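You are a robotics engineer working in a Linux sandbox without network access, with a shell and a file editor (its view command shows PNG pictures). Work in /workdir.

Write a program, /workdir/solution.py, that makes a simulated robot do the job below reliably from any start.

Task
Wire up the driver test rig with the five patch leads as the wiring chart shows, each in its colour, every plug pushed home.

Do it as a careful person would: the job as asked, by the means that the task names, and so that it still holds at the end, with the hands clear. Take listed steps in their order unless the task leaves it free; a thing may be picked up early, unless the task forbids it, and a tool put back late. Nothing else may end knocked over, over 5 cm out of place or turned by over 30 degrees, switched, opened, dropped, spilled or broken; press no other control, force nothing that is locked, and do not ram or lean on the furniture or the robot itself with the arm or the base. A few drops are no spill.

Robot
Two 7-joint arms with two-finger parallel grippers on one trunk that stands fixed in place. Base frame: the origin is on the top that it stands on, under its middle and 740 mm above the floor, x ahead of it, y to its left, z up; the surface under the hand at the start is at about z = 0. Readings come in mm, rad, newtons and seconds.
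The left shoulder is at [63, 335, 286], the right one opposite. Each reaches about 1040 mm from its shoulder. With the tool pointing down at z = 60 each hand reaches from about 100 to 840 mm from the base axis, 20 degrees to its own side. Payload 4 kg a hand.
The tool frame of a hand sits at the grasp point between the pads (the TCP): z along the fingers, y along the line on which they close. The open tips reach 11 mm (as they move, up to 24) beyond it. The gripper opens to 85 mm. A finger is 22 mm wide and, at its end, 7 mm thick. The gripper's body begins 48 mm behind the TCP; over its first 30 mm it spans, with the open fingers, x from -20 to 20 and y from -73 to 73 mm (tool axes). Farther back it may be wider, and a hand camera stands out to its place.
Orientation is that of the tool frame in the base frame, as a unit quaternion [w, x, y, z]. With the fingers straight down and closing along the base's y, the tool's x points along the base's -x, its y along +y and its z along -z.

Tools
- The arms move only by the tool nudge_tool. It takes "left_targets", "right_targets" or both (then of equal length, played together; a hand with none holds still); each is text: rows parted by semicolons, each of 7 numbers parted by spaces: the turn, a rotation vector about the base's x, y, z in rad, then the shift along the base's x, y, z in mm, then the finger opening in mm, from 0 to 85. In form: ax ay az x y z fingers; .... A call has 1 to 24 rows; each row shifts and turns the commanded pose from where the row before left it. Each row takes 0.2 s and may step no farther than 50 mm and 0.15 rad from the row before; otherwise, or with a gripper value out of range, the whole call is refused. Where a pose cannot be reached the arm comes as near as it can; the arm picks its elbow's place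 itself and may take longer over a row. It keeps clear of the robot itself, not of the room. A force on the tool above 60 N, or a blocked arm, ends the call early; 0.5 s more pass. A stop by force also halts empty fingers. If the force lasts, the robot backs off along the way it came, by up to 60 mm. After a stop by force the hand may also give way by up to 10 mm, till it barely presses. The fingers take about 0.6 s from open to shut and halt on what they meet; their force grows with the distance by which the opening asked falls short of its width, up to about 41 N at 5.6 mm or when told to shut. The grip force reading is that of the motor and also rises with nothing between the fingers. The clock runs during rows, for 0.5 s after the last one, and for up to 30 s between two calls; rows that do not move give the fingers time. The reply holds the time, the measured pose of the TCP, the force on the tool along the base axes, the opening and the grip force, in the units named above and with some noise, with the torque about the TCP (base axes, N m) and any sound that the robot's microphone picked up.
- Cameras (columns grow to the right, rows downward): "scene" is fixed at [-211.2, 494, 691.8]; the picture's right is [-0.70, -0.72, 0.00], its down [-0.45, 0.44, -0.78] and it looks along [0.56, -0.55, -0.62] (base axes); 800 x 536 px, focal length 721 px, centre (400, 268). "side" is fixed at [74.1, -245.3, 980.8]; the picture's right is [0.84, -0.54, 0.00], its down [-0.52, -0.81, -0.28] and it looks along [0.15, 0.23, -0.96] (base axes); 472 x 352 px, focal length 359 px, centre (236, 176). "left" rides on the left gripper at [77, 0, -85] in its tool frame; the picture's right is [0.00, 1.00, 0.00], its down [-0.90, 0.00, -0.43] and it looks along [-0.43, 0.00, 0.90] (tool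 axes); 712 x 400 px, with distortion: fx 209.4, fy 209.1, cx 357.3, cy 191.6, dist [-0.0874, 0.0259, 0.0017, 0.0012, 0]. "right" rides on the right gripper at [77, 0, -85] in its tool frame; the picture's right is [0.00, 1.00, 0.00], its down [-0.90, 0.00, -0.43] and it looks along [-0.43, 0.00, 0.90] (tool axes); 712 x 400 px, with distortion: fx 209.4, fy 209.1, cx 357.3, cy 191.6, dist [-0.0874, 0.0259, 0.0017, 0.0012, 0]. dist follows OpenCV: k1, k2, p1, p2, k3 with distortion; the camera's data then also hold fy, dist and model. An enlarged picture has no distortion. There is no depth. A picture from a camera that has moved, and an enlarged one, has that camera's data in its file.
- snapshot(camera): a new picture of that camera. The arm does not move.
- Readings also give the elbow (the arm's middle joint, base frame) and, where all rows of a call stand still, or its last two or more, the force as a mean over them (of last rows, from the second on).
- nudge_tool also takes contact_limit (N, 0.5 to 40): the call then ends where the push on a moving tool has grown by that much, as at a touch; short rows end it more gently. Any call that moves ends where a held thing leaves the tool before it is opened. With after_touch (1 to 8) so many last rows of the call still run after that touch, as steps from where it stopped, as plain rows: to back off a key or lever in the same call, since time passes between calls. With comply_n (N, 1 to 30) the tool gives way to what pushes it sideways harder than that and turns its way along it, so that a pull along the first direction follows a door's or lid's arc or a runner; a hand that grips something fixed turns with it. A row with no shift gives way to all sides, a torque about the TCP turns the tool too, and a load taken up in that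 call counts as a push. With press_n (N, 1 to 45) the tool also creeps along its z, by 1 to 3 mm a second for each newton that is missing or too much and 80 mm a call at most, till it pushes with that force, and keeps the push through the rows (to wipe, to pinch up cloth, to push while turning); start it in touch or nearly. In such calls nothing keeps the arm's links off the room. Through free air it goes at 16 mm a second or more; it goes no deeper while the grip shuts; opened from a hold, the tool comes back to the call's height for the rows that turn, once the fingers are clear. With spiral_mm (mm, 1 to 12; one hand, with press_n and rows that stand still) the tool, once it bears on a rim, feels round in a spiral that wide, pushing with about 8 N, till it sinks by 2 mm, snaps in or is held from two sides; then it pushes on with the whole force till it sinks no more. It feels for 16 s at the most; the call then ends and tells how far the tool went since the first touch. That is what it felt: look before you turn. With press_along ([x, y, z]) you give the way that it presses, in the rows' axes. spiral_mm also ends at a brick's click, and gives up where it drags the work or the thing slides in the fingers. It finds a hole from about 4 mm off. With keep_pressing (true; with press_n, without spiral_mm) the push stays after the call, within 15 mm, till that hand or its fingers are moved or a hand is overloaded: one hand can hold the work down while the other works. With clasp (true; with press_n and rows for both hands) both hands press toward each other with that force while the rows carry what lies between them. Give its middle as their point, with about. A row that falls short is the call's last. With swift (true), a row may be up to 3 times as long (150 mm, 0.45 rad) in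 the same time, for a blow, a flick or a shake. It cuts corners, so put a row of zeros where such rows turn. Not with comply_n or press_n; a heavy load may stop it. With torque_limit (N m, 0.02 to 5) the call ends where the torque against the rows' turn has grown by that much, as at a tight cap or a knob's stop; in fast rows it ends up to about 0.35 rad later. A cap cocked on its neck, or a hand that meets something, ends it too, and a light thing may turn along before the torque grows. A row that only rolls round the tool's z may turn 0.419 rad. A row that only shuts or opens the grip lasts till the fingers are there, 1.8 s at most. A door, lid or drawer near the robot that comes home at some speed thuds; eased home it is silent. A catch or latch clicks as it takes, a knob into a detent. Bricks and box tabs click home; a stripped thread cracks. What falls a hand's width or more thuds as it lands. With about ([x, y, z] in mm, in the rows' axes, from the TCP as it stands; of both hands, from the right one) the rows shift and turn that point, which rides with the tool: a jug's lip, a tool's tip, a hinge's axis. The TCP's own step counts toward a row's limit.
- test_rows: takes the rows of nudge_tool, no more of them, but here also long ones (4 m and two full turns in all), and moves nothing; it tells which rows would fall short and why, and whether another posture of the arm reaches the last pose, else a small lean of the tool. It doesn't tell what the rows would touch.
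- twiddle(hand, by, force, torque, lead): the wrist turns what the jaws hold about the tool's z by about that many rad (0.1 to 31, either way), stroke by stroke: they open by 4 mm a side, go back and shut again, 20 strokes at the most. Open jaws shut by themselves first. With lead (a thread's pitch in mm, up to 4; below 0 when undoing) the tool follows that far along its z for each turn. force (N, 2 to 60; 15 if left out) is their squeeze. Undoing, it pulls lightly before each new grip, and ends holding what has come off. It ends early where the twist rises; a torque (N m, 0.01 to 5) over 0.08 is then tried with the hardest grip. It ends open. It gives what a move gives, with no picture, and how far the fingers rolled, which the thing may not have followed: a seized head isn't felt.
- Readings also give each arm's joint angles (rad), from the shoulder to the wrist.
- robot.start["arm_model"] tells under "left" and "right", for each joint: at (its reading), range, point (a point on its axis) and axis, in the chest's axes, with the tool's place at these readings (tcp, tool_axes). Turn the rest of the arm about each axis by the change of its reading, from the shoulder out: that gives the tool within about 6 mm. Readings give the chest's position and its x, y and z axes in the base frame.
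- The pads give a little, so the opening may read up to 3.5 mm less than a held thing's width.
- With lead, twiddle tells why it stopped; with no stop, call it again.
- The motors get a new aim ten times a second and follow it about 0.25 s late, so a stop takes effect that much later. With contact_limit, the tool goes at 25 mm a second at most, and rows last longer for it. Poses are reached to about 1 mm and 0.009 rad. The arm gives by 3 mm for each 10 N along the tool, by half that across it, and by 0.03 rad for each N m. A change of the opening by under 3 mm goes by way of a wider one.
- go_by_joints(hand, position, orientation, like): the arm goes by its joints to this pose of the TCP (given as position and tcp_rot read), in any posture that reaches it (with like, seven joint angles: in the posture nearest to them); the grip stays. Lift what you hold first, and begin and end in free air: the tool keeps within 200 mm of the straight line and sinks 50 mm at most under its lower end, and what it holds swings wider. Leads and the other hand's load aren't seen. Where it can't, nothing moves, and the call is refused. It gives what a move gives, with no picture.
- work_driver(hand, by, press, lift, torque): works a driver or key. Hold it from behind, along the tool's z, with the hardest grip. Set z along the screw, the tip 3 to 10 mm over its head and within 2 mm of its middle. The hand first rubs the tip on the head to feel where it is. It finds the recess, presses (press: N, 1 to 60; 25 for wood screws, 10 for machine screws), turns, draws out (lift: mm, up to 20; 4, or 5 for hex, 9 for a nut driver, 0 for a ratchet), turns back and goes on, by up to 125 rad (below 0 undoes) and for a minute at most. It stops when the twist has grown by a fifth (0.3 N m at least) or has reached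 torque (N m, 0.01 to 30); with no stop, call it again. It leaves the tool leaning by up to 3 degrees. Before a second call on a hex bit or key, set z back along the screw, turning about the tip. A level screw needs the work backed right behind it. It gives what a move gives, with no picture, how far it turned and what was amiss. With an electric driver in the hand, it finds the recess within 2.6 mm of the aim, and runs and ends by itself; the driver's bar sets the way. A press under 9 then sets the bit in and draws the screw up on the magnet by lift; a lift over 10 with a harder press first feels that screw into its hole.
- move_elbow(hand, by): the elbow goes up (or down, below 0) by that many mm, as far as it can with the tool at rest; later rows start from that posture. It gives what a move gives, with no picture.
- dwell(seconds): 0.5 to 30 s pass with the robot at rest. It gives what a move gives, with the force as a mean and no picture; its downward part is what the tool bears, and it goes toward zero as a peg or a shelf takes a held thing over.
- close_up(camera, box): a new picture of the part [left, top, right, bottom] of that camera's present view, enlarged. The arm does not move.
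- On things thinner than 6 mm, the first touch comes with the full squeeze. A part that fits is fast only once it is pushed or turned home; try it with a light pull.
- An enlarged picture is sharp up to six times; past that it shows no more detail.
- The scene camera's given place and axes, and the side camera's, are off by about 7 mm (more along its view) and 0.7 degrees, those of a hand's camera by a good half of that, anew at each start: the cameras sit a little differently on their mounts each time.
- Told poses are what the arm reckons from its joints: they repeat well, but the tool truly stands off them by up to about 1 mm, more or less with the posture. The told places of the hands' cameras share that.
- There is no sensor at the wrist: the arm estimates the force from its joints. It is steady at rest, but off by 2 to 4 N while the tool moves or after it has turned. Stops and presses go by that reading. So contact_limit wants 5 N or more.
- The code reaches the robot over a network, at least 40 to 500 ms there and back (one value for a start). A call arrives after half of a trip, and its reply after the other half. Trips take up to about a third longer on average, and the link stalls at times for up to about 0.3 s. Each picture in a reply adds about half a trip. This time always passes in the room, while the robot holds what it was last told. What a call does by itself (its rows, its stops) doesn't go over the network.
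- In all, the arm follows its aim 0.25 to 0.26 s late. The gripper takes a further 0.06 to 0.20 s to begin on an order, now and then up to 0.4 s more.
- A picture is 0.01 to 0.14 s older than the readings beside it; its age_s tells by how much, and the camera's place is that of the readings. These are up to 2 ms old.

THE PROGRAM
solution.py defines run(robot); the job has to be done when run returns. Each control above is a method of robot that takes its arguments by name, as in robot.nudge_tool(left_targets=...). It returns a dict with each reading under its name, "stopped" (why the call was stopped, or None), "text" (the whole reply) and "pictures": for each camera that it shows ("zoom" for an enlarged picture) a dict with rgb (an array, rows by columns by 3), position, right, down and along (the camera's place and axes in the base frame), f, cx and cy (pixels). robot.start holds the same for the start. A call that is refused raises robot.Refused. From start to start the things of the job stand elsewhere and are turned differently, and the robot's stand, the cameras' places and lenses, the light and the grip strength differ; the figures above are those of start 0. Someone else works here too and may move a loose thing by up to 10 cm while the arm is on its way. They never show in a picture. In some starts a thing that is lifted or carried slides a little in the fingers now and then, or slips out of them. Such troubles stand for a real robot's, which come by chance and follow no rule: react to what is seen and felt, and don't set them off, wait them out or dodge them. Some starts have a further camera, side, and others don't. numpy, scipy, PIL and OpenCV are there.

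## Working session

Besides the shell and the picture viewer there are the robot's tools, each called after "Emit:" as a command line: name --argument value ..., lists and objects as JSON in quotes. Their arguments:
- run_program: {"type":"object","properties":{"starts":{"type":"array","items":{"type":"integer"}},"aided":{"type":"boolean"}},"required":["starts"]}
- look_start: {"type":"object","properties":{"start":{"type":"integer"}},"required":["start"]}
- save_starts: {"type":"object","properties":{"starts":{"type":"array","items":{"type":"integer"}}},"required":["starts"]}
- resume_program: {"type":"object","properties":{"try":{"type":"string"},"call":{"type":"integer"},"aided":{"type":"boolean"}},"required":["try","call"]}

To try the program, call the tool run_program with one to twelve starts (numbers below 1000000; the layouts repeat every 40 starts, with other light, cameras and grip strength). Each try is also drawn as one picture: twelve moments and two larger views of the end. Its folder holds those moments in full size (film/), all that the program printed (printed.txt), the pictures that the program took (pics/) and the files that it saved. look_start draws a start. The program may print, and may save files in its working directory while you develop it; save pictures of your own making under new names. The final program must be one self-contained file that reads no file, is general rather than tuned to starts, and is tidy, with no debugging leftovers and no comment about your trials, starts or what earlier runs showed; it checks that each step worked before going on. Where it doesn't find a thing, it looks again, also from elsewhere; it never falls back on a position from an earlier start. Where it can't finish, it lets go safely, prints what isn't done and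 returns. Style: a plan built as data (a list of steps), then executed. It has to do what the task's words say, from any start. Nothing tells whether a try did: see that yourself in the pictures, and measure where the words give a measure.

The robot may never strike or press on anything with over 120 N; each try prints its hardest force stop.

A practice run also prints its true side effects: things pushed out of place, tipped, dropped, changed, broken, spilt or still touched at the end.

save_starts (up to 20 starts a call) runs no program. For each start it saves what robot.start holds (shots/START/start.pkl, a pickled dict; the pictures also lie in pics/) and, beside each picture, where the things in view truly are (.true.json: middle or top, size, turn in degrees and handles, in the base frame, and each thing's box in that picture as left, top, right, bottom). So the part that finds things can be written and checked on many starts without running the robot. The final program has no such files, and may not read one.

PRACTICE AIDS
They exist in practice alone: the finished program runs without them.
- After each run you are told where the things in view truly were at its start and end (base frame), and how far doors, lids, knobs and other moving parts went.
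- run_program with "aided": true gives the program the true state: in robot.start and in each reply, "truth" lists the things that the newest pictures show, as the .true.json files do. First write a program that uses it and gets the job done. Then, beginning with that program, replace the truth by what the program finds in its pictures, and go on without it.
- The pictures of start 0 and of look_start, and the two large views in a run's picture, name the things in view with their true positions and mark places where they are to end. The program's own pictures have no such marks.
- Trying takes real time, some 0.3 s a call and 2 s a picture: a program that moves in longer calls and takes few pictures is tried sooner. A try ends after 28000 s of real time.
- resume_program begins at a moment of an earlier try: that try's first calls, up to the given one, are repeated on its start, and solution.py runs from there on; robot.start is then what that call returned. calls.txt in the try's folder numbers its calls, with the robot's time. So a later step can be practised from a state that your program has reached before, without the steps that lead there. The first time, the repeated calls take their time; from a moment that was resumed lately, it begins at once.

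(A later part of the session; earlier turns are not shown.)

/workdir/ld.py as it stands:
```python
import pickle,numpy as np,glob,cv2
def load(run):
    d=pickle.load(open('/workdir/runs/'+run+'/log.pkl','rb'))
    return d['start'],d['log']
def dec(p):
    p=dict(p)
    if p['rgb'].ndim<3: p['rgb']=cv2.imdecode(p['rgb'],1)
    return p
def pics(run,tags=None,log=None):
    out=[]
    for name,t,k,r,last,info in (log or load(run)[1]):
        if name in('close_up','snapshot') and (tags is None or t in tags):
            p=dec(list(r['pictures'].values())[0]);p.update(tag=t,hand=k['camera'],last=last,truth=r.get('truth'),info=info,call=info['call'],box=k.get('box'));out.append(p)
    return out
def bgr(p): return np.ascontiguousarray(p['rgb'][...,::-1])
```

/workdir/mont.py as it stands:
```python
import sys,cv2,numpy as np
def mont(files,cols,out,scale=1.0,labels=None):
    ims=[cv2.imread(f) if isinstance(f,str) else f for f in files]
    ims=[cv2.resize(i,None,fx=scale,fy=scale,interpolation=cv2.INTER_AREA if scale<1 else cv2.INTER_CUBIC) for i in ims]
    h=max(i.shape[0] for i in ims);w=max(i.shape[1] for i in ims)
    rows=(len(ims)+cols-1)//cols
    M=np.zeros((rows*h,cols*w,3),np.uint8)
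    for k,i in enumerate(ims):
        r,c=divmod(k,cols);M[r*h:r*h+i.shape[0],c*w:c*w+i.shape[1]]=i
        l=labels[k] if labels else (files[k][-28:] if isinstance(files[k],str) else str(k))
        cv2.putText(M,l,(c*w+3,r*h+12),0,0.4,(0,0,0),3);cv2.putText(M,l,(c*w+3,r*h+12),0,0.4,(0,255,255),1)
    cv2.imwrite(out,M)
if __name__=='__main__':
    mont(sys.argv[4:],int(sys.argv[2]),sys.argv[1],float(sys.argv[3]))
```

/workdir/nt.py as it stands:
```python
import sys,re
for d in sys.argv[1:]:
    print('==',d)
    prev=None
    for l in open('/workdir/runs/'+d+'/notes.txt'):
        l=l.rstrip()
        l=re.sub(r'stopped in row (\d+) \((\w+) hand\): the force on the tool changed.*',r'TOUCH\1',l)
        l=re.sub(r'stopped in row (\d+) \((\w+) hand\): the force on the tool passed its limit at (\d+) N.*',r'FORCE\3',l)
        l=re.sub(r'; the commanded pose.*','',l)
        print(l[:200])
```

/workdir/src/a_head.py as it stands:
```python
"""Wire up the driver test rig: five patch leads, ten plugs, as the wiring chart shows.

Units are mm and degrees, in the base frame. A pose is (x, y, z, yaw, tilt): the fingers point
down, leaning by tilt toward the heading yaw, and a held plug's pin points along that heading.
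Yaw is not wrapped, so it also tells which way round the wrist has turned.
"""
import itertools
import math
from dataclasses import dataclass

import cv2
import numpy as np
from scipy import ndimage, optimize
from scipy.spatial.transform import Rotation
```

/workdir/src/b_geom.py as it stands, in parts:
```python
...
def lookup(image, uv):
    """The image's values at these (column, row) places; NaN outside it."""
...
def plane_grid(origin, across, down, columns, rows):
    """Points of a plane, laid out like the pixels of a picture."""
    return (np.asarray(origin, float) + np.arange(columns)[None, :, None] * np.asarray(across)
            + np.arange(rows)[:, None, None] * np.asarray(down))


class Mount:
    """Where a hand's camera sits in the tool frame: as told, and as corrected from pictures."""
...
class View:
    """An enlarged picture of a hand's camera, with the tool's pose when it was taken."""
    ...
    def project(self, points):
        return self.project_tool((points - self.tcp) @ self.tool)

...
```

```bash
cd /workdir && cat > ov.py <<'EOF'
import sys
from ld import *
from mont import mont
exec(open('src/a_head.py').read()+open('src/b_geom.py').read())
def rect(ps,mount,cy,scale=2.0,xr=(60,480),yr=(-480,400)):
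    g=plane_grid((xr[1],cy+yr[1],6),(0,-scale,0),(-scale,0,0),int((yr[1]-yr[0])/scale),int((xr[1]-xr[0])/scale))
    out=np.zeros(g.shape,np.float32);best=np.full(g.shape[:2],1e9)
    for p in ps:
        v=View(p,mount);uv=v.project(g);im=lookup(v.rgb,uv);ok=np.isfinite(im[...,0]);d=abs(uv[...,0]-356);u=ok&(d<best);out[u]=im[u];best[u]=d[u]
    return np.ascontiguousarray(np.clip(out*1.15,0,255).astype(np.uint8)[...,::-1])
if __name__=='__main__':
    run=sys.argv[1];st,L=load(run);P=pics(run,['over'],L)
    cy=next((e[5]['rig']['origin'][1] for e in L if 'rig' in e[5]),0)
    G=[P[i:i+2] for i in range(0,len(P),2)]
    sel=[int(a) for a in sys.argv[3:]]
    if sel: G=[min(G,key=lambda g:abs(g[1]['call']-c)) for c in sel]
    sc=float(sys.argv[2])
    mont([rect(g,Mount(st,g[0]['hand']),cy,sc) for g in G],max(1,int(1800*sc/880)),'tmp/a.png',1.0,[str(g[1]['call']) for g in G])
EOF
python3 ov.py 008_start24 2.0; python3 nt.py 008_start24 | grep -E "choose|TROUBLE|drag" | cut -c1-170
```

```text
== 008_start24
16 t22 survey left ([435.3 13.4 35.7] -0.17 [ 268.1 215.9 137.7 85.6 10.6 -38.4 -92.4 -141.4 -216.3 -268.1]) [-0.9 2.3 -0.3] [-0.2 0. 0.1]
18 t25 chart [red yellow red black yellow black blue green blue green]
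21 t28 order [black green blue red yellow]
24 t30 choose black [(black [ 227.1 -159.3] 72.7 1.29) (black [ 267.5 -170.5] 72.1 1.27)] -> (0.72 (black [ 227.1 -159.3] 72.7 1.29) left 72.7 [385.2 -24.9 0. -0.2] 5)
29 t40 grasp (black [ 226.7 -159.1] 73.4 1.00) ([ 223.6 -169.6] 73.4 24 0.86) gap 11.0 [ 222.8 -170.1 25.3]
35 t49 stage1 False [-0. -0.2 0.1] depth 7.8 [-2.30 -2.60 -0.40] None
36 t52 stage2 True depth 18.3 [3.80 -1.40 -3.00] [412.6 -25. 53.8 -0.3 -0.9] TOUCH9
42 t57 choose black [(black [ 288.3 -170.2] -14.5 1.19)] -> (0.55 (black [ 288.3 -170.2] -14.5 1.19) left -14.5 [385.6 99.1 0. -0.2] 3)
47 t66 grasp (black [ 286.5 -170.1] -14.5 0.95) ([ 275.8 -167.3] -14.5 32 1.86) gap 11.8 [ 275.6 -167.2 25. ]
53 t76 stage1 False [-0.3 0.3 -0.4] depth 7.2 [-4.40 1.30 3.30] None
54 t78 stage2 False depth 20.3 [-21.2 -2.60 2.20] [415.7 98.9 53.1 -0.5 -1.6] None
57 t82 TROUBLE the left arm fell short of its pose
61 t85 choose black [] -> None
61 t85 TROUBLE the black lead lies out of reach
65 t88 choose black [] -> None
65 t88 TROUBLE the black lead lies out of reach
69 t91 choose black [] -> None
69 t91 TROUBLE the black lead lies out of reach
73 t94 choose black [] -> None
73 t94 TROUBLE the black lead lies out of reach
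77 t97 choose black [] -> None
77 t97 TROUBLE the black lead lies out of reach
81 t100 choose black [] -> None
81 t100 TROUBLE the black lead lies out of reach
85 t103 choose black [] -> None
85 t103 TROUBLE the black lead lies out of reach
89 t106 choose green [(green [344.7 -34.9] -43.9 1.37) (green [340.2 -92.8] -17.3 1.29)] -> (0.19 (green [340.2 -92.8] -17.3 1.29) left -17.3 [ 384.9 -127.9 0. -0.2] 7)
94 t115 grasp (green [339. -92.2] -16.7 1.48) ([328.5 -89.1] -16.7 32 3.96) gap 11.8 [328.6 -89.9 25.5]
100 t123 stage1 True [ 0.2 -0.2 0.4] depth 1.6 [0.40 0.50 -1.10] TOUCH5
102 t124 TROUBLE the pin missed the socket
109 t132 choose green [(green [368.8 4.8] -12.7 1.35) (green [ 321.4 -134.9] -10.0 1.29)] -> (0.17 (green [ 321.4 -134.9] -10.0 1.29) left -10.0 [ 384.9 -127.9 0. -0.2] 7)
114 t141 grasp (green [ 320.6 -134.7] -8.80 1.49) ([ 313.7 -133.6] -8.80 24 0.79) gap 11.8 [ 314.3 -133.4 25.2]
120 t148 stage1 False [-0.4 0.2 0.3] depth 7.6 [-3.10 1.40 1.50] None
121 t151 stage2 False depth 18.1 [-20.9 5.80 5.70] [ 417.6 -128.4 54.4 -0.5 -1.8] None
124 t155 TROUBLE the left arm fell short of its pose
128 t159 choose green [(green [368.6 25.2] -1.80 1.29) (green [ 416.4 -140.1] -3.30 0.93)] -> (0.27 (green [368.6 25.2] -1.80 1.29) left -1.80 [ 384.9 -127.9 0. -0.2] 7)
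133 t168 grasp (green [367.1 25.9] 0.00 1.43) ([360.1 25.9] 0.00 32 0.60) gap 11.0 [360.6 25.9 25. ]
136 t174 TROUBLE the left arm fell short of its pose
141 t179 choose blue [(blue [296. 194.6] 78.8 1.40) (blue [337.3 186.5] 78.8 1.39)] -> (0.83 (blue [337.3 186.5] 78.8 1.39) left 78.8 [385. -78.9 0. -0.2] 6)
146 t189 grasp (blue [337. 186.6] 78.8 1.50) ([335.6 179.7] 78.8 24 0.00) gap 11.0 [336. 180.1 26.1]
152 t198 stage1 False [-0. -0.3 -0.3] depth 8.1 [-3.70 2.30 1.80] None
153 t201 stage2 False depth 18.1 [-20.0 2.40 6.60] [417.6 -79.2 55.6 -0.6 -1.4] None
156 t205 TROUBLE the left arm fell short of its pose
160 t209 choose blue [(blue [295.7 176.6] 84.3 1.40) (blue [416.8 -87.2] -3.00 0.94)] -> (0.86 (blue [295.7 176.6] 84.3 1.40) left 84.3 [385. -78.9 0. -0.2] 6)
165 t220 grasp (blue [295.4 176.9] 84.5 1.50) ([294.7 169.9] 84.5 24 0.13) gap 11.8 [294.7 169.7 24.8]
168 t227 TROUBLE the left arm fell short of its pose
174 t234 choose red [(red [331.8 306.8] 107.3 1.33) (red [371.9 319.2] 106.1 1.32)] -> (0.63 (red [331.8 306.8] 107.3 1.33) left 107.3 [386.1 281.6 0. -0.2] 0)
179 t245 grasp (red [331.9 306.4] 107.9 1.48) ([334. 299.7] 107.9 24 0.00) gap 11.0 [334.3 299.8 25.1]
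186 t256 stage1 False [ 0.5 -0.2 0. ] depth 8.9 [-3.50 -1.60 3.30] None
187 t258 stage2 False depth 19.3 [-18.3 -3.00 4.30] [419.6 280.5 53.5 0. -1.9] None
190 t262 TROUBLE the left arm was stopped: FORCE60
196 t269 choose red [(red [376.6 322.9] 59.4 1.20) (red [418.3 301.5] 5.10 0.93)] -> None
196 t269 drag red left ([391.9 299.2] 10.5 20 0.15) [325.6 142.6 26.3 10.5]
198 t273 TROUBLE the cable is not where it was seen
202 t277 choose red [(red [376.6 323.2] 60.0 1.17) (red [418.3 301.1] 3.30 0.93)] -> None
202 t277 drag red left ([339.1 259.4] 55.7 20 0.01) [272.8 102.9 26.3 55.7]
207 t287 cable gap 1.10
213 t295 choose red [(red [335.5 151.1] 0.00 1.36) (red [418.4 301.9] 2.70 0.93)] -> (0.10 (red [335.5 151.1] 0.00 1.36) left 0.00 [385.7 151.2 0. -0.2] 2)
218 t303 grasp (red [335.1 151.9] -1.20 1.50) ([328.1 152. ] -1.20 24 0.00) gap 11.0 [328.5 152.6 25.2]
224 t311 stage1 False [ 0.7 -0.7 0.8] depth 8.3 [-5.40 0.60 0.40] None
225 t313 stage2 False depth 19.6 [-20.0 -0.60 1.80] [419.7 150.6 53.7 -0.5 -1.5] None
228 t317 TROUBLE the left arm was stopped: FORCE60
233 t321 choose red [(red [417.4 161.6] 0.60 0.94) (red [418.3 301.7] 3.30 0.92)] -> None
233 t321 drag red left ([390.5 160.8] 4.87 20 0.04) [248.9 66.7 26.3 4.9]
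235 t325 TROUBLE the cable is not where it was seen
239 t329 choose red [(red [417.5 160.7] 0.60 0.97) (red [418.3 301.4] 3.90 0.92)] -> None
239 t329 drag red left ([373.5 158. ] 11.5 20 0.03) [231.5 64.5 26.3 11.5]
244 t338 cable gap 1.90
250 t345 choose red [(red [216.7 71.5] -67.3 1.43) (red [418.5 301.9] 3.30 0.93)] -> (0.65 (red [216.7 71.5] -67.3 1.43) left -67.3 [385.7 151.2 0. -0.2] 2)
255 t355 grasp (red [216.4 69.9] -67.3 1.50) ([213.7 76.3] -67.3 24 0.06) gap 11.8 [214. 76.1 24.9]
261 t365 stage1 False [-0.2 -0.4 0.1] depth 7.9 [-3.10 0.10 -1.20] None
262 t367 stage2 False depth 19.8 [-20.5 -2.20 5.00] [419.8 150.8 53.3 -0.3 -1.3] None
265 t370 TROUBLE the left arm was stopped: FORCE60
270 t375 choose red [(red [417.4 160.9] 2.10 0.95) (red [418.5 301.6] 2.40 0.94)] -> None
270 t375 drag red left ([357.1 153.8] 6.11 20 0.02) [215.2 60.2 26.3 6.1]
275 t384 cable gap 1.90
281 t391 choose yellow [(yellow [189. 2.9] 122.1 1.37) (yellow [154. -21.9] 122.7 1.33)] -> (0.94 (yellow [189. 2.9] 122.1 1.37) left 122.1 [385.3 24.1 0. -0.2] 4)
286 t403 grasp (yellow [188.7 4.1] 122.4 1.49) ([192.5 -1.8] 122.4 32 1.63) gap 11.0 [192.6 -1.4 25.6]
293 t415 stage1 False [ 0.4 -0.3 -0.1] depth 8.1 [-2.80 0.20 2.60] None
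294 t417 stage2 False depth 19.9 [-20.7 0.30 5.40] [419.6 23.7 54.1 -0.5 -1.7] None
297 t420 TROUBLE the left arm fell short of its pose
302 t427 choose yellow [(yellow [155.3 -20. ] 133.9 1.31) (yellow [417.4 23.8] 5.10 1.01)] -> (1.05 (yellow [155.3 -20. ] 133.9 1.31) left 133.9 [385.3 24.1 0. -0.2] 4)
308 t440 grasp (yellow [154. -19.1] 133.9 1.49) ([158.9 -24.2] 133.9 32 0.96) gap 11.0 [158.6 -24.5 25. ]
312 t449 TROUBLE the left arm fell short of its pose
== 2.0
24 t30 choose black [(black [ 227.1 -159.3] 72.7 1.29) (black [ 267.5 -170.5] 72.1 1.27)] -> (0.72 (black [ 227.1 -159.3] 72.7 1.29) left 72.7 [385.2 -24.9 0. -0.2] 5)
42 t57 choose black [(black [ 288.3 -170.2] -14.5 1.19)] -> (0.55 (black [ 288.3 -170.2] -14.5 1.19) left -14.5 [385.6 99.1 0. -0.2] 3)
57 t82 TROUBLE the left arm fell short of its pose
61 t85 choose black [] -> None
61 t85 TROUBLE the black lead lies out of reach
65 t88 choose black [] -> None
65 t88 TROUBLE the black lead lies out of reach
69 t91 choose black [] -> None
69 t91 TROUBLE the black lead lies out of reach
73 t94 choose black [] -> None
73 t94 TROUBLE the black lead lies out of reach
77 t97 choose black [] -> None
77 t97 TROUBLE the black lead lies out of reach
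81 t100 choose black [] -> None
81 t100 TROUBLE the black lead lies out of reach
85 t103 choose black [] -> None
85 t103 TROUBLE the black lead lies out of reach
89 t106 choose green [(green [344.7 -34.9] -43.9 1.37) (green [340.2 -92.8] -17.3 1.29)] -> (0.19 (green [340.2 -92.8] -17.3 1.29) left -17.3 [ 384.9 -127.9 0. -0.2] 7)
102 t124 TROUBLE the pin missed the socket
109 t132 choose green [(green [368.8 4.8] -12.7 1.35) (green [ 321.4 -134.9] -10.0 1.29)] -> (0.17 (green [ 321.4 -134.9] -10.0 1.29) left -10.0 [ 384.9 -127.9 0. -0.2] 7
124 t155 TROUBLE the left arm fell short of its pose
128 t159 choose green [(green [368.6 25.2] -1.80 1.29) (green [ 416.4 -140.1] -3.30 0.93)] -> (0.27 (green [368.6 25.2] -1.80 1.29) left -1.80 [ 384.9 -127.9 0. -0.2] 7)
136 t174 TROUBLE the left arm fell short of its pose
141 t179 choose blue [(blue [296. 194.6] 78.8 1.40) (blue [337.3 186.5] 78.8 1.39)] -> (0.83 (blue [337.3 186.5] 78.8 1.39) left 78.8 [385. -78.9 0. -0.2] 6)
156 t205 TROUBLE the left arm fell short of its pose
160 t209 choose blue [(blue [295.7 176.6] 84.3 1.40) (blue [416.8 -87.2] -3.00 0.94)] -> (0.86 (blue [295.7 176.6] 84.3 1.40) left 84.3 [385. -78.9 0. -0.2] 6)
168 t227 TROUBLE the left arm fell short of its pose
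174 t234 choose red [(red [331.8 306.8] 107.3 1.33) (red [371.9 319.2] 106.1 1.32)] -> (0.63 (red [331.8 306.8] 107.3 1.33) left 107.3 [386.1 281.6 0. -0.2] 0)
190 t262 TROUBLE the left arm was stopped: FORCE60
196 t269 choose red [(red [376.6 322.9] 59.4 1.20) (red [418.3 301.5] 5.10 0.93)] -> None
196 t269 drag red left ([391.9 299.2] 10.5 20 0.15) [325.6 142.6 26.3 10.5]
198 t273 TROUBLE the cable is not where it was seen
202 t277 choose red [(red [376.6 323.2] 60.0 1.17) (red [418.3 301.1] 3.30 0.93)] -> None
202 t277 drag red left ([339.1 259.4] 55.7 20 0.01) [272.8 102.9 26.3 55.7]
213 t295 choose red [(red [335.5 151.1] 0.00 1.36) (red [418.4 301.9] 2.70 0.93)] -> (0.10 (red [335.5 151.1] 0.00 1.36) left 0.00 [385.7 151.2 0. -0.2] 2)
228 t317 TROUBLE the left arm was stopped: FORCE60
233 t321 choose red [(red [417.4 161.6] 0.60 0.94) (red [418.3 301.7] 3.30 0.92)] -> None
233 t321 drag red left ([390.5 160.8] 4.87 20 0.04) [248.9 66.7 26.3 4.9]
235 t325 TROUBLE the cable is not where it was seen
239 t329 choose red [(red [417.5 160.7] 0.60 0.97) (red [418.3 301.4] 3.90 0.92)] -> None
239 t329 drag red left ([373.5 158. ] 11.5 20 0.03) [231.5 64.5 26.3 11.5]
250 t345 choose red [(red [216.7 71.5] -67.3 1.43) (red [418.5 301.9] 3.30 0.93)] -> (0.65 (red [216.7 71.5] -67.3 1.43) left -67.3 [385.7 151.2 0. -0.2] 2)
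265 t370 TROUBLE the left arm was stopped: FORCE60
270 t375 choose red [(red [417.4 160.9] 2.10 0.95) (red [418.5 301.6] 2.40 0.94)] -> None
270 t375 drag red left ([357.1 153.8] 6.11 20 0.02) [215.2 60.2 26.3 6.1]
281 t391 choose yellow [(yellow [189. 2.9] 122.1 1.37) (yellow [154. -21.9] 122.7 1.33)] -> (0.94 (yellow [189. 2.9] 122.1 1.37) left 122.1 [385.3 24.1 0. -0.2] 4)
297 t420 TROUBLE the left arm fell short of its pose
302 t427 choose yellow [(yellow [155.3 -20. ] 133.9 1.31) (yellow [417.4 23.8] 5.10 1.01)] -> (1.05 (yellow [155.3 -20. ] 133.9 1.31) left 133.9 [385.3 24.1 0. -0.2] 4)
312 t449 TROUBLE the left arm fell short of its poseTraceback (most recent call last):
  File "/workdir/ov.py", line 4, in <module>
    exec(open('src/a_head.py').read()+open('src/b_geom.py').read())
    ~~~~^^^^^^^^^^^^^^^^^^^^^^^^^^^^^^^^^^^^^^^^^^^^^^^^^^^^^^^^^^^
  File "<string>", line 13, in <module>
  File "<frozen importlib._bootstrap>", line 1420, in _handle_fromlist
    return _importlib.import_module(f'scipy.{name}')
           ~~~~~~~~~~~~~~~~~~~~~~~~^^^^^^^^^^^^^^^^^
    return _bootstrap._gcd_import(name[level:], package, level)
           ~~~~~~~~~~~~~~~~~~~~~~^^^^^^^^^^^^^^^^^^^^^^^^^^^^^^
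    from ._support_alternative_backends import *
    from scipy._lib._array_api import (
        is_cupy, is_jax, scipy_namespace_for, SCIPY_ARRAY_API
    )
    from scipy._lib.array_api_compat import (
    ...<11 lines>...
    )
    from numpy import *  # noqa: F403  # pyright: ignore[reportWildcardImportFromLibrary]
    ^^^^^^^^^^^^^^^^^^^
  File "<frozen importlib._bootstrap>", line 1418, in _handle_fromlist
  File "<frozen importlib._bootstrap>", line 1420, in _handle_fromlist
    import numpy.testing as testing
    from ._private import extbuild
    import pathlib
    from ._local import *
    import ntpath
  File "<frozen importlib._bootstrap>", line 1360, in _find_and_load
  File "<frozen importlib._bootstrap>", line 1331, in _find_and_load_unlocked
  File "<frozen importlib._bootstrap>", line 935, in _load_unlocked
  File "<frozen importlib._bootstrap>", line 1176, in exec_module
  File "<frozen ntpath>", line 172, in <module>
  File "/workdir/nt.py", line 5, in <module>
    for l in open('/workdir/runs/'+d+'/notes.txt'):
             ~~~~^^^^^^^^^^^^^^^^^^^^^^^^^^^^^^^^^
FileNotFoundError: [Errno 2] No such file or directory: '/workdir/runs/2.0/notes.txt'
```

View /workdir/tmp/a.png

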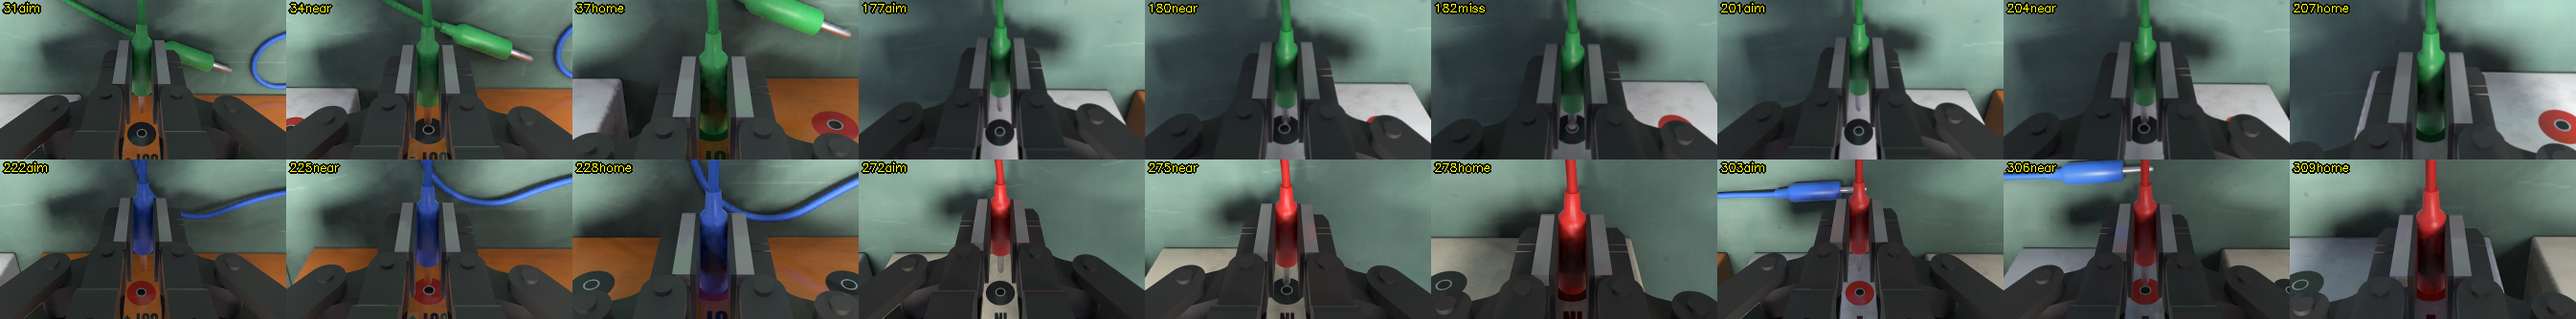

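```bash
cd /workdir && mv nt.py rdn.py && rm -rf __pycache__/nt* && python3 ov.py 008_start24 2.0 24 42 61 109 128 141 160 174 196 213 233 250 270 281 302 320 2>&1 | tail -3
```

```text
(no output)
```

View /workdir/tmp/a.png

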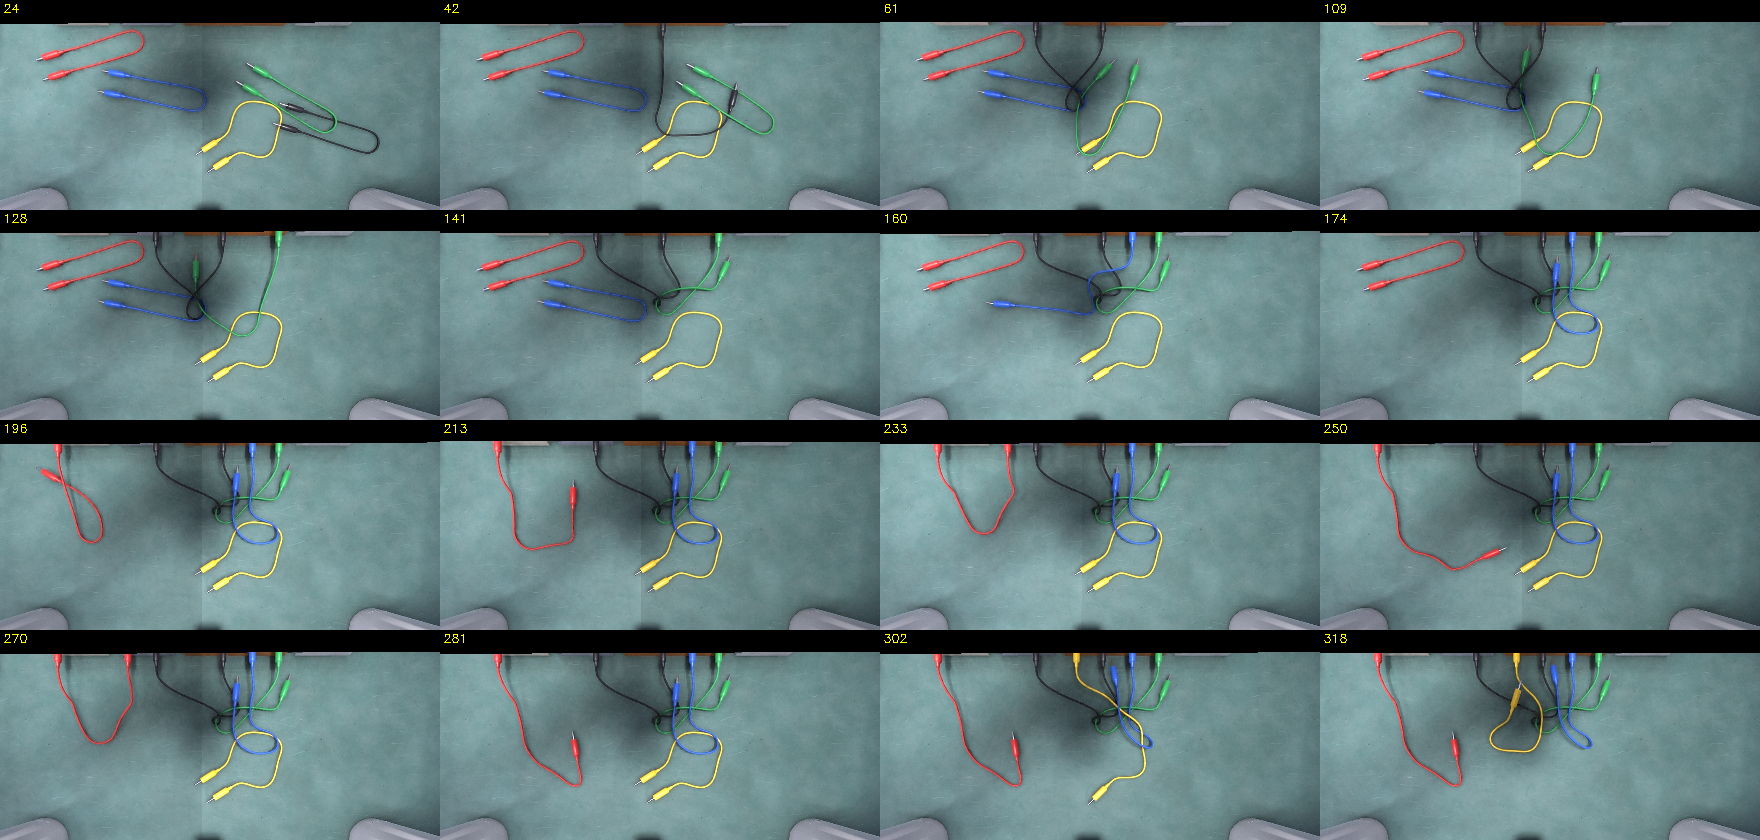

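```bash
cd /workdir && python3 - <<'EOF'
from ld import *
import json,glob
np.set_printoptions(precision=2,suppress=True,linewidth=200)
st,L=load('008_start22')
for i,e in enumerate(L):
    if any('leant' in k or 'out of reach' in k for k in e[3]):
        for f in L[i-1:i+1]:
            r=f[4];print(f[5]['call'],f[0],r['right_position'],r['right_joint angles'],r['right_elbow'],r['left_position'],r['left_elbow'],[k for k in f[3] if 'leant' in k or 'reach' in k])
print(open(glob.glob('shots/0/pics/*left*.true.json')[0]).read()[:700])
EOF
cat t1.py | head -30
```

```text
374 nudge_tool [305.2, 212.9, 134.6] [0.677, 1.365, -1.688, 1.138, 1.431, 1.763, 3.06] [388.0, -82.9, 377.9] [440.1, 399.9, 310.6] [146.0, 313.8, 697.9] []
375 nudge_tool [306.2, 211.8, 167.4] [0.714, 1.407, -1.892, 1.091, 1.567, 1.932, 3.06] [382.0, -69.1, 361.0] [440.1, 399.9, 310.6] [146.0, 313.8, 697.9] ['right hand out of reach, approached as far as the arm can']
377 nudge_tool [358.8, -38.8, 222.7] [-0.026, 0.967, -1.646, 1.698, 0.958, 1.557, 0.93] [401.9, -351.1, 530.0] [440.1, 399.9, 310.6] [146.0, 313.8, 697.9] []
378 nudge_tool [400.9, -236.6, 290.4] [-0.737, 0.536, -1.522, 1.744, 0.548, 1.398, -0.07] [207.0, -479.0, 651.0] [440.1, 400.0, 310.6] [146.0, 313.8, 697.9] ['the right upper arm leant on something, up to 27 N']
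{"time_s": 0.0, "things": [{"name": "red patch lead", "centre": [314.0, 196.0, 2.0], "corners": [[289.0, 131.0, 2.0], [319.0, 126.0, 2.0], [344.0, 280.0, 6.0], [302.0, 279.0, 6.0]], "top_z": 6.0, "box": [376, 91, 452, 123]}, {"name": "red banana plug", "centre": [301.0, 308.0, 6.0], "size": [12.0, 12.0, 59.0], "yaw": 2.0, "tilt": 90, "foot_top_z": [-2.0, 13.0], "box": [451, 98, 479, 105]}, {"name": "red banana plug", "centre": [343.0, 309.0, 6.0], "size": [12.0, 12.0, 59.0], "yaw": 2.0, "tilt": 90, "foot_top_z": [-2.0, 13.0], "box": [449, 119, 475, 125]}, {"name": "yellow patch lead", "centre": [244.0, -91.0, 2.0], "corners": [[219.0, -8.0, 6.0], [232.0, -160.0, 2.0], [263.0, -159.0, 2.0], [
exec(open('src/a_head.py').read());exec(open('src/b_geom.py').read())
from ld import *
from mont import mont
import pickle
np.set_printoptions(precision=2,suppress=True,linewidth=200)
def mounts(s):
    d=pickle.load(open(f'shots/{s}/start.pkl','rb'));return {h:Mount(d,h) for h in('left','right')}
S=(1,6,8,14,18,22,24,30,32,36)
def cal(s):
    M=mounts(s);R=pickle.load(open('tmp/rig7.pkl','rb'))
    for h in M:
        if (s,h) in R: M[h].shift,M[h].turn=R[s,h][3:]
        else:
            p=[p for p in pics(f'runs/007_start{s}','fingers') if p['hand']==h][0];FingerOutline(View(p,M[h]),85.1).place_camera()
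    return M
def show(L): return np.nan_to_num(np.exp(L)-6)[...,::-1].clip(0,255).astype('u1').copy()
```

```bash
cd /workdir && cat > tr.py <<'EOF'
import json,glob,numpy as np
def truth(s):
    T={}
    for f in glob.glob(f'/workdir/shots/{s}/pics/*.true.json'):
        for t in json.load(open(f))['things']:
            T[t['name'],tuple(t.get('centre') or t.get('top'))]=t
    return list(T.values())
EOF
python3 - <<'EOF'
from tr import *
import pickle
print([(t['name'],t.get('centre'),t.get('size'),t.get('yaw')) for t in truth(0) if 'plug' not in t['name'] and 'lead' not in t['name']])
m=pickle.load(open('shots/0/start.pkl','rb'))['arm_model']['left'];print(m['range'],m['point'],m['tcp'])
EOF
```

```text
[('wiring chart', [649.0, -11.0, 133.0], [420.0, 193.0, 265.0], -90.0)]
[[-3.05433, 3.05433], [-2.19911, 2.19911], [-3.05433, 3.05433], [0.03491, 2.53073], [-3.05433, 3.05433], [-2.04204, 2.04204], [-3.05433, 3.05433]] [[60.0, 330.0, -128.3], [62.8, 334.6, 0.0], [101.8, 318.3, 206.2], [133.3, 291.7, 412.6], [287.0, 150.9, 407.2], [367.2, 81.7, 404.3], [367.2, 81.5, 236.8]] [367.3, 81.5, 94.8]
```

```bash
cd /workdir && python3 - <<'EOF'
from tr import *
for s in range(40):
    T=truth(s)
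    ch=[t for t in T if t['name']=='wiring chart']
    out=[]
    for c in ['red','blue','yellow','green','black']:
        P=[t for t in T if t['name']==c+' banana plug']
        out.append(c[:3]+' '+' '.join('%3d,%4d,%3d'%(*t['centre'][:2],(t['yaw']+90)%180) for t in sorted(P,key=lambda t:t['centre'][0]))+' '*(13*(2-len(P))))
    print('%2d'%s,'%3d,%4d'%tuple(ch[0]['centre'][:2]) if ch else '',' | '.join(out))
EOF
```

```text
 0 649, -11 red 301, 308, 92 343, 309, 92 | blu 342, 126,108 382, 139,108 | yel 217,  21, 93 259,  23, 93 | gre 357, -87, 81 399, -94, 81 | bla 220,-213, 67 259,-229, 67
 1 649,-110 red 133, 110, 86 175, 107, 86 | blu 320,  41,108 360,  54,108 | yel 159, -14, 81 204, -15, 87 | gre 338, -98, 61 374,-117, 62 | bla 332,-381, 54 366,-406, 54
 2 649, -10 red 130, 284, 95 172, 287, 95 | blu 297, 268,113 336, 284,113 | yel 220, -26, 84 262, -30, 84 | gre 312,-134, 69 352,-149, 69 | bla 335,-280, 72 375,-293, 72
 3 649, -10 red 199, 319,127 233, 344,127 | blu 355, 230, 68 382, 219, 71 | yel 140, -37, 76 180, -48, 76 | gre 324, -16,111 363,  -1,111 | bla 213,-226,115 251,-208,115
 4 649, -10 red 172, 326,102 213, 335,102 | blu 351, 224,104 391, 234,104 | yel 227,  65, 93 269,  67, 93 | gre 337, -88, 80 378, -95, 80 | bla 238,-219,114 277,-202,113
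 5 649,-110 red 223, 224, 67 262, 208, 67 | blu 332, 185, 99 373, 192, 99 | yel 167,-105, 99 209, -98, 99 | gre 289,-215, 88 331,-217, 88 | bla 229,-312, 91 271,-311, 91
 6 599, -60 red  96, 170, 98 138, 176, 98 | blu 268, 168, 68 307, 153, 68 | yel 164,  13, 75 204,   2, 75 | gre 269, -56, 79 310, -64, 79 | bla 153,-226,106 194,-215,106
 7 649, -10 red 240, 307, 91 282, 308, 91 | blu 323, 139, 98 365, 145, 98 | yel 199,  50, 65 237,  32, 65 | gre 336, -23, 71 376, -37, 71 | bla 213,-204, 85 255,-208, 85
 8 599, -60 red  99, 220, 71 139, 206, 71 | blu 258,  58, 58 294,  36, 58 | yel 145, -75,120 182, -54,120 | gre 237,-113, 83 278,-118, 83 | bla 183,-295,124 218,-272,124
 9 641,  31 red 156, 368,119 193, 388,119 | blu 345, 295,110 385, 309,110 | yel 222, 116, 61 258,  95, 61 | gre 332, -49, 84 374, -53, 84 | bla 150,  -3, 65 188, -21, 66
10 649, -10 red 225, 378, 86 267, 375, 86 | blu 304, 217,106 345, 229,106 | yel 166, -49,121 202, -28,121 | gre 326,-124,114 364,-106,114 | bla 236,-273,112 275,-257,112
11 649, -60 red 195, 159,122 228, 167,125 | blu 302, 184, 57 338, 161, 58 | yel 330,  61, 92 372,  62, 92 | gre 338, -82,120 374, -61,120 | bla 229,-320,120 265,-299,120
12 649, -10 red 205, 299, 59 241, 277, 59 | blu 316, 248, 90 358, 248, 90 | yel 178,  24,115 216,  42,115 | gre 321, -36,122 357, -14,122 | bla 303,-290,101 344,-282,101
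13 649,-110 red 332, 272, 69 371, 257, 69 | blu 358,  45,105 399,  56,105 | yel 219, -35,116 256, -17,116 | gre 341,-281,111 380,-266,111 | bla 226,-254, 95 268,-250, 95
14 599,  90 red 170, 370,104 211, 381,104 | blu 261, 294, 98 303, 300, 98 | yel 124, 195,110 164, 209,110 | gre 234,  26, 85 276,  23, 86 | bla 282, -70, 87 324, -72, 87
15 639,-109 red  89, 116, 72 129, 103, 72 | blu 306, 133, 65 344, 115, 65 | yel 218,  -1, 94 260,   1, 93 | gre 341,-138, 96 383,-134, 96 | bla 209,-284,114 248,-268,114
16 599, -60 red 300, 296, 65 338, 278, 65 | blu 289, 115,113 327, 131,113 | yel 117, -33, 91 159, -33, 91 | gre 283,-233, 99 324,-227, 99 | bla 254,-326, 65 292,-344, 65
17 649, -60 red 199, 209,113 238, 226,113 | blu 310,  86, 96 352,  90, 96 | yel 156, -56,109 196, -42,109 | gre 337,-165, 67 376,-181, 67 | bla 215,-282,119 253,-262,114
18 649,-110 red  96, 180,117 133, 199,117 | blu 338,  26, 73 375,  11, 68 | yel 224, -18,104 264, -12,101 | gre 322,-205, 89 364,-206, 89 | bla 319,-381, 99 361,-374, 99
19 643, -18 red 232, 335, 96 274, 339, 96 | blu 289, 230, 72 329, 217, 72 | yel 143, -26,107 183, -13,107 | gre 353,-115, 91 395,-114, 91 | bla 194,-179,100 236,-172,100
20 649, -10 red 224, 300,113 263, 317,113 | blu 342, 209, 59 378, 187, 59 | yel 228,  48, 67 267,  32, 67 | gre 368, -71, 87 410, -73, 87 | bla 242,-174, 76 282,-184, 76
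21 649, -10 red 226, 337,100 267, 345,100 | blu 314, 229,100 355, 236,100 | yel 205,  90,112 244, 105,112 | gre 308, -38, 93 350, -36, 93 | bla 270,-270, 63 308,-289, 63
22 642,  23 red 122, 273, 90 164, 273, 90 | blu 281, 197, 92 323, 198, 92 | yel 193,  99, 70 212, 100, 84 | gre 348, -12, 86 390, -14, 86 | bla 233,-145, 68 272,-160, 68
23 595, -68 red  53, 160, 94  95, 163, 94 | blu 281, 185,108 322, 198,108 | yel 135,  -1, 69 174, -16, 69 | gre 300,-217,102 341,-208,102 | bla 126,-217,103 167,-208,103
24 649, -10 red 331, 307,108 371, 319,108 | blu 295, 195, 79 336, 186, 79 | yel 154, -22,123 189,   1,123 | gre 306, -80, 60 342,-101, 60 | bla 228,-157, 73 268,-170, 73
25 643,  -6 red 192, 383, 76 232, 373, 76 | blu 355, 241,100 396, 248,100 | yel 245,  56, 96 287,  60, 96 | gre 346, -97, 96 388, -93, 96 | bla 214,-203,125 248,-179,125
26 649, -10 red 194, 359, 57 229, 336, 57 | blu 340, 300, 62 378, 281, 62 | yel 153,  38,100 194,  45,100 | gre 335, -62, 85 377, -65, 85 | bla 245,-249, 81 287,-255, 81
27 649, -10 red 230, 242, 99 272, 249, 99 | blu 355, 246, 75 396, 235, 75 | yel 174,  57,117 212,  76,117 | gre 360, -29, 84 402, -34, 84 | bla 215,-162, 76 256,-172, 76
28 649, -10 red 279, 318,113 318, 335,113 | blu 358, 249, 72 398, 236, 72 | yel 236, 102, 74 276,  91, 74 | gre 338,-179, 73 378,-191, 73 | bla 148, -53, 99 189, -46, 99
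29 645, -13 red 166, 229, 76 206, 219, 76 | blu 334, 279,101 375, 287,101 | yel 167, -29, 52 200, -55, 52 | gre 331,-132, 81 373,-139, 81 | bla 163,-152,111 202,-136,111
30 649,-110 red 131, 157,116 169, 175,116 | blu 362,  88,101 404,  96,101 | yel 335, -16, 87 377, -18, 87 | gre 340,-125, 62 377,-145, 62 | bla 212,-273, 92 254,-271, 92
31 641, -20 red 140, 273, 81 181, 267, 81 | blu 302, 222, 83 344, 217, 83 | yel 238,  93, 70 277,  79, 70 | gre 345,-157, 55 382,-181, 58 | bla 230,-170,119 267,-149,120
32 649, -10 red 135, 216, 72 175, 203, 72 | blu 291, 217,104 332, 228,104 | yel 232,  71, 70 271,  56, 70 | gre 334, -85,101 375, -77,101 | bla 213,-139, 88 255,-140, 88
33 650, -25 red 138, 230,112 177, 246,112 | blu 344, 233,112 383, 249,112 | yel 181,  40, 72 221,  28, 72 | gre 291, -56, 98 332, -50, 98 | bla 236,-167, 97 278,-162, 97
34 649, -10 red 196, 265, 62 233, 245, 62 | blu 336, 146, 60 373, 126, 60 | yel 185,  44,115 198,  49,127 | gre 335,-135,114 373,-118,114 | bla 232,-152,103 272,-143,104
35 593, -69 red 145, 274,109 185, 288,109 | blu 278, 236, 81 320, 229, 81 | yel  97, -63, 94 138, -60, 94 | gre 293,-202, 53 327,-227, 51 | bla 165,-225, 93 201,-236, 95
36 649, -10 red 162, 233,105 202, 244,105 | blu 250,  93,119 285, 117,124 | yel 331, 103, 83 376,  97, 89 | gre 332,-143,109 372,-129,109 | bla 229,-161, 91 271,-160, 91
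37 649, -60 red 143, 229,123 178, 251,123 | blu 371, 121, 77 412, 112, 77 | yel 135, -55, 78 176, -64, 78 | gre 326,-201,114 364,-184,114 | bla 269,-307, 62 306,-327, 62
38 641,  42 red 211, 269, 97 253, 275, 97 | blu 344, 309, 86 386, 306, 86 | yel 165,   2,114 203,  19,114 | gre 300, -19,110 340,  -4,110 | bla 340,-243,111 379,-228,111
39 649, -10 red 262, 337, 69 301, 322, 69 | blu 308, 184, 84 350, 179, 84 | yel 204, -16,116 241,   2,116 | gre 344,-147, 80 386,-154, 80 | bla 285,-289, 91 328,-289, 89
```

```bash
cd /workdir && python3 rdn.py 008_start6 | tail -12 | cut -c1-200; python3 rdn.py 008_start24 | sed -n '/^239/,/^250/p' | cut -c1-200; sed -n 44,53p runs/008_start0/calls.txt | cut -c1-200; ls runs/008_start6/film
```

```text
651 t1049 cable gap 2.40
657 t1058 choose black [(black [ 156.8 -225.6] 106.7 1.30) (black [ 197. -214.] 106.1 1.24)] -> (0.87 (black [ 197. -214.] 106.1 1.24) left 106.1 [337.2 -75. 0. -0. ] 5)
662 t1071 grasp (black [ 193.8 -213.7] 105.5 1.34) ([ 195.6 -220.4] 105.5 24 0.27) gap 11.2 [ 195.7 -221.2 25.5]
669 t1083 stage1 False [-0.4 -0.6 -0. ] depth 8.1 [-3.40 1.20 2.80] None
670 t1086 stage2 True depth 15.6 [-0.80 -0.90 -0.30] [365.8 -75.1 55. -0.5 -0.7] TOUCH8
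676 t1091 choose black [(black [ 127.5 -224. ] 163.3 1.13)] -> None
676 t1091 drag black left ([ 179.3 -237.1] 170.3 20 0.00) [ 269. -170. 26.3 170.3]
682 t1111 cable gap 2.90
690 t1129 choose black [(black [ 208.1 -160.8] 164.3 1.02)] -> (1.23 (black [ 208.1 -160.8] 164.3 1.02) left 164.3 [337.3 49.6 0. -0. ] 3)
696 t1144 grasp (black [ 202.7 -161.3] 163.9 1.13) ([ 205.6 -162.1] 163.9 32 2.91) gap 11.2 [ 205.9 -162.2 25.6]
698 t1152 TROUBLE the left arm fell short of its pose
700 t1156 TROUBLE the left arm fell short of its pose
239 t329 choose red [(red [417.5 160.7] 0.60 0.97) (red [418.3 301.4] 3.90 0.92)] -> None
239 t329 drag red left ([373.5 158. ] 11.5 20 0.03) [231.5 64.5 26.3 11.5]
244 t338 cable gap 1.90
250 t345 choose red [(red [216.7 71.5] -67.3 1.43) (red [418.5 301.9] 3.30 0.93)] -> (0.65 (red [216.7 71.5] -67.3 1.43) left -67.3 [385.7 151.2 0. -0.2] 2)
44 76.5 s close_up
45 79.2 s nudge_tool
46 81.1 s nudge_tool
47 82.9 s nudge_tool
48 86.0 s nudge_tool
49 87.7 s nudge_tool
50 89.5 s nudge_tool
51 92.4 s nudge_tool
52 93.0 s close_up
53 93.6 s close_up
00_0s.png
01_39s.png
02_87s.png
03_128s.png
04_187s.png
05_261s.png
06_407s.png
07_566s.png
08_699s.png
09_816s.png
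10_1009s.png
11_1160s.png
```

View /workdir/runs/008_start6/film.png

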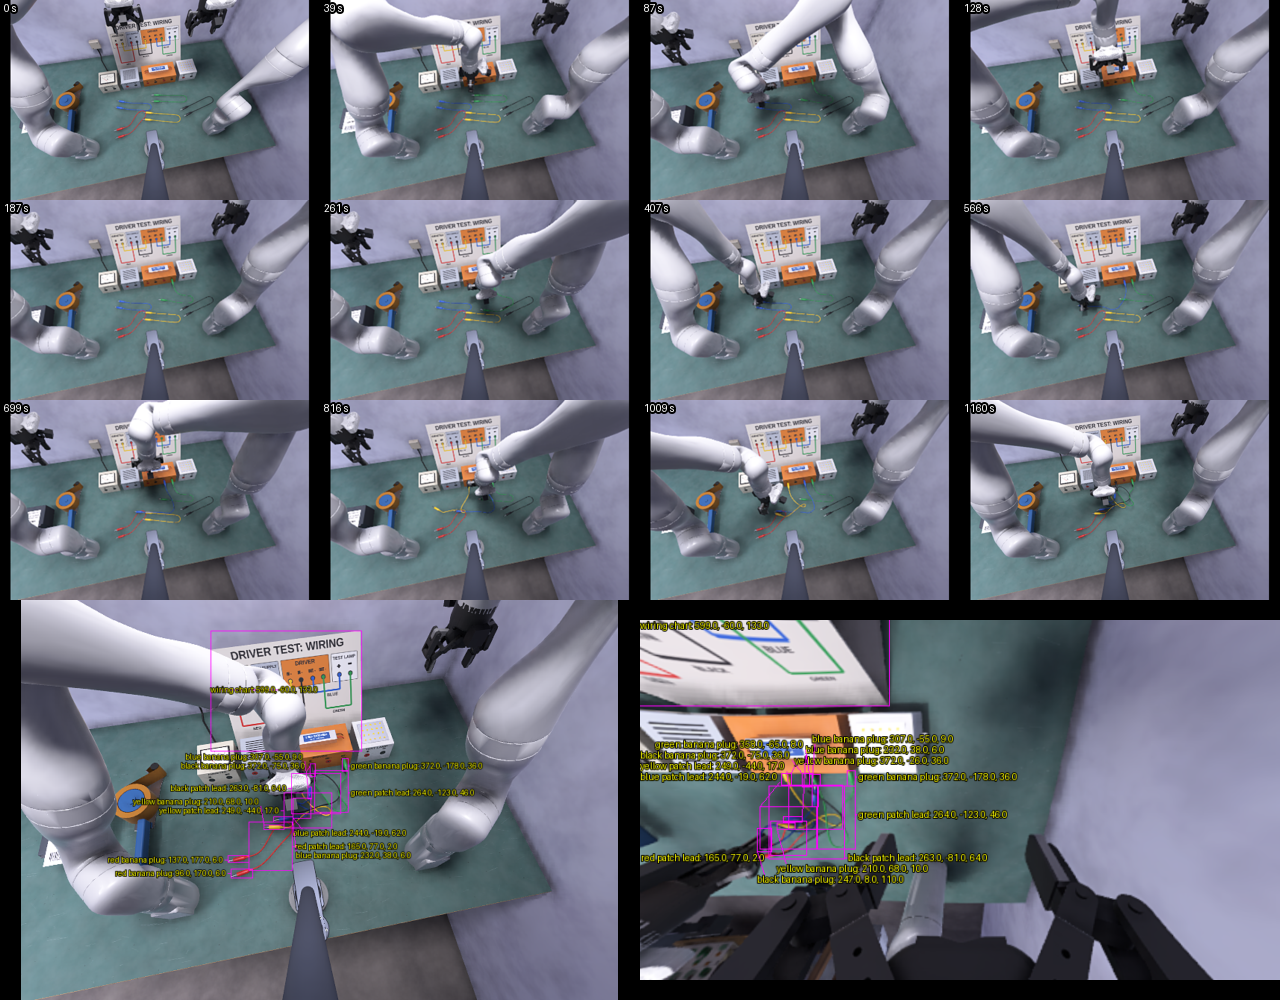

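```bash
cd /workdir && grep -n "test_rows" *.py | head -5; grep -h -A3 -i "would" runs/00[1-7]*/printed.txt | cut -c1-330 | head -12; python3 - <<'EOF'
import pickle,glob
for f in sorted(glob.glob('/workdir/runs/00[1-7]*/log.pkl')):
    L=pickle.load(open(f,'rb'))
    T=[e for e in L if e[0]=='test_rows']
    if T:
        print(f,len(T));seen=set()
        for e in T:
            r=e[3];k=r['text'][:25]
            if k not in seen and len(seen)<4: seen.add(k);print({a:(b if a!='text' else b[:420]) for a,b in r.items() if a in('text','stopped')})
        break
EOF
```

```text
e1.py:20:    r=b.call('test_rows',right_targets='0 0 1.57 -100 50 -200 85'); print(r['text'])
e1.py:21:    r=b.call('test_rows',right_targets='0 0 -4.7 -100 50 -200 85'); print(r['text'])
/workdir/runs/003_start0/log.pkl 2Traceback (most recent call last):
  File "<stdin>", line 8, in <module>
IndexError: tuple index out of range
```

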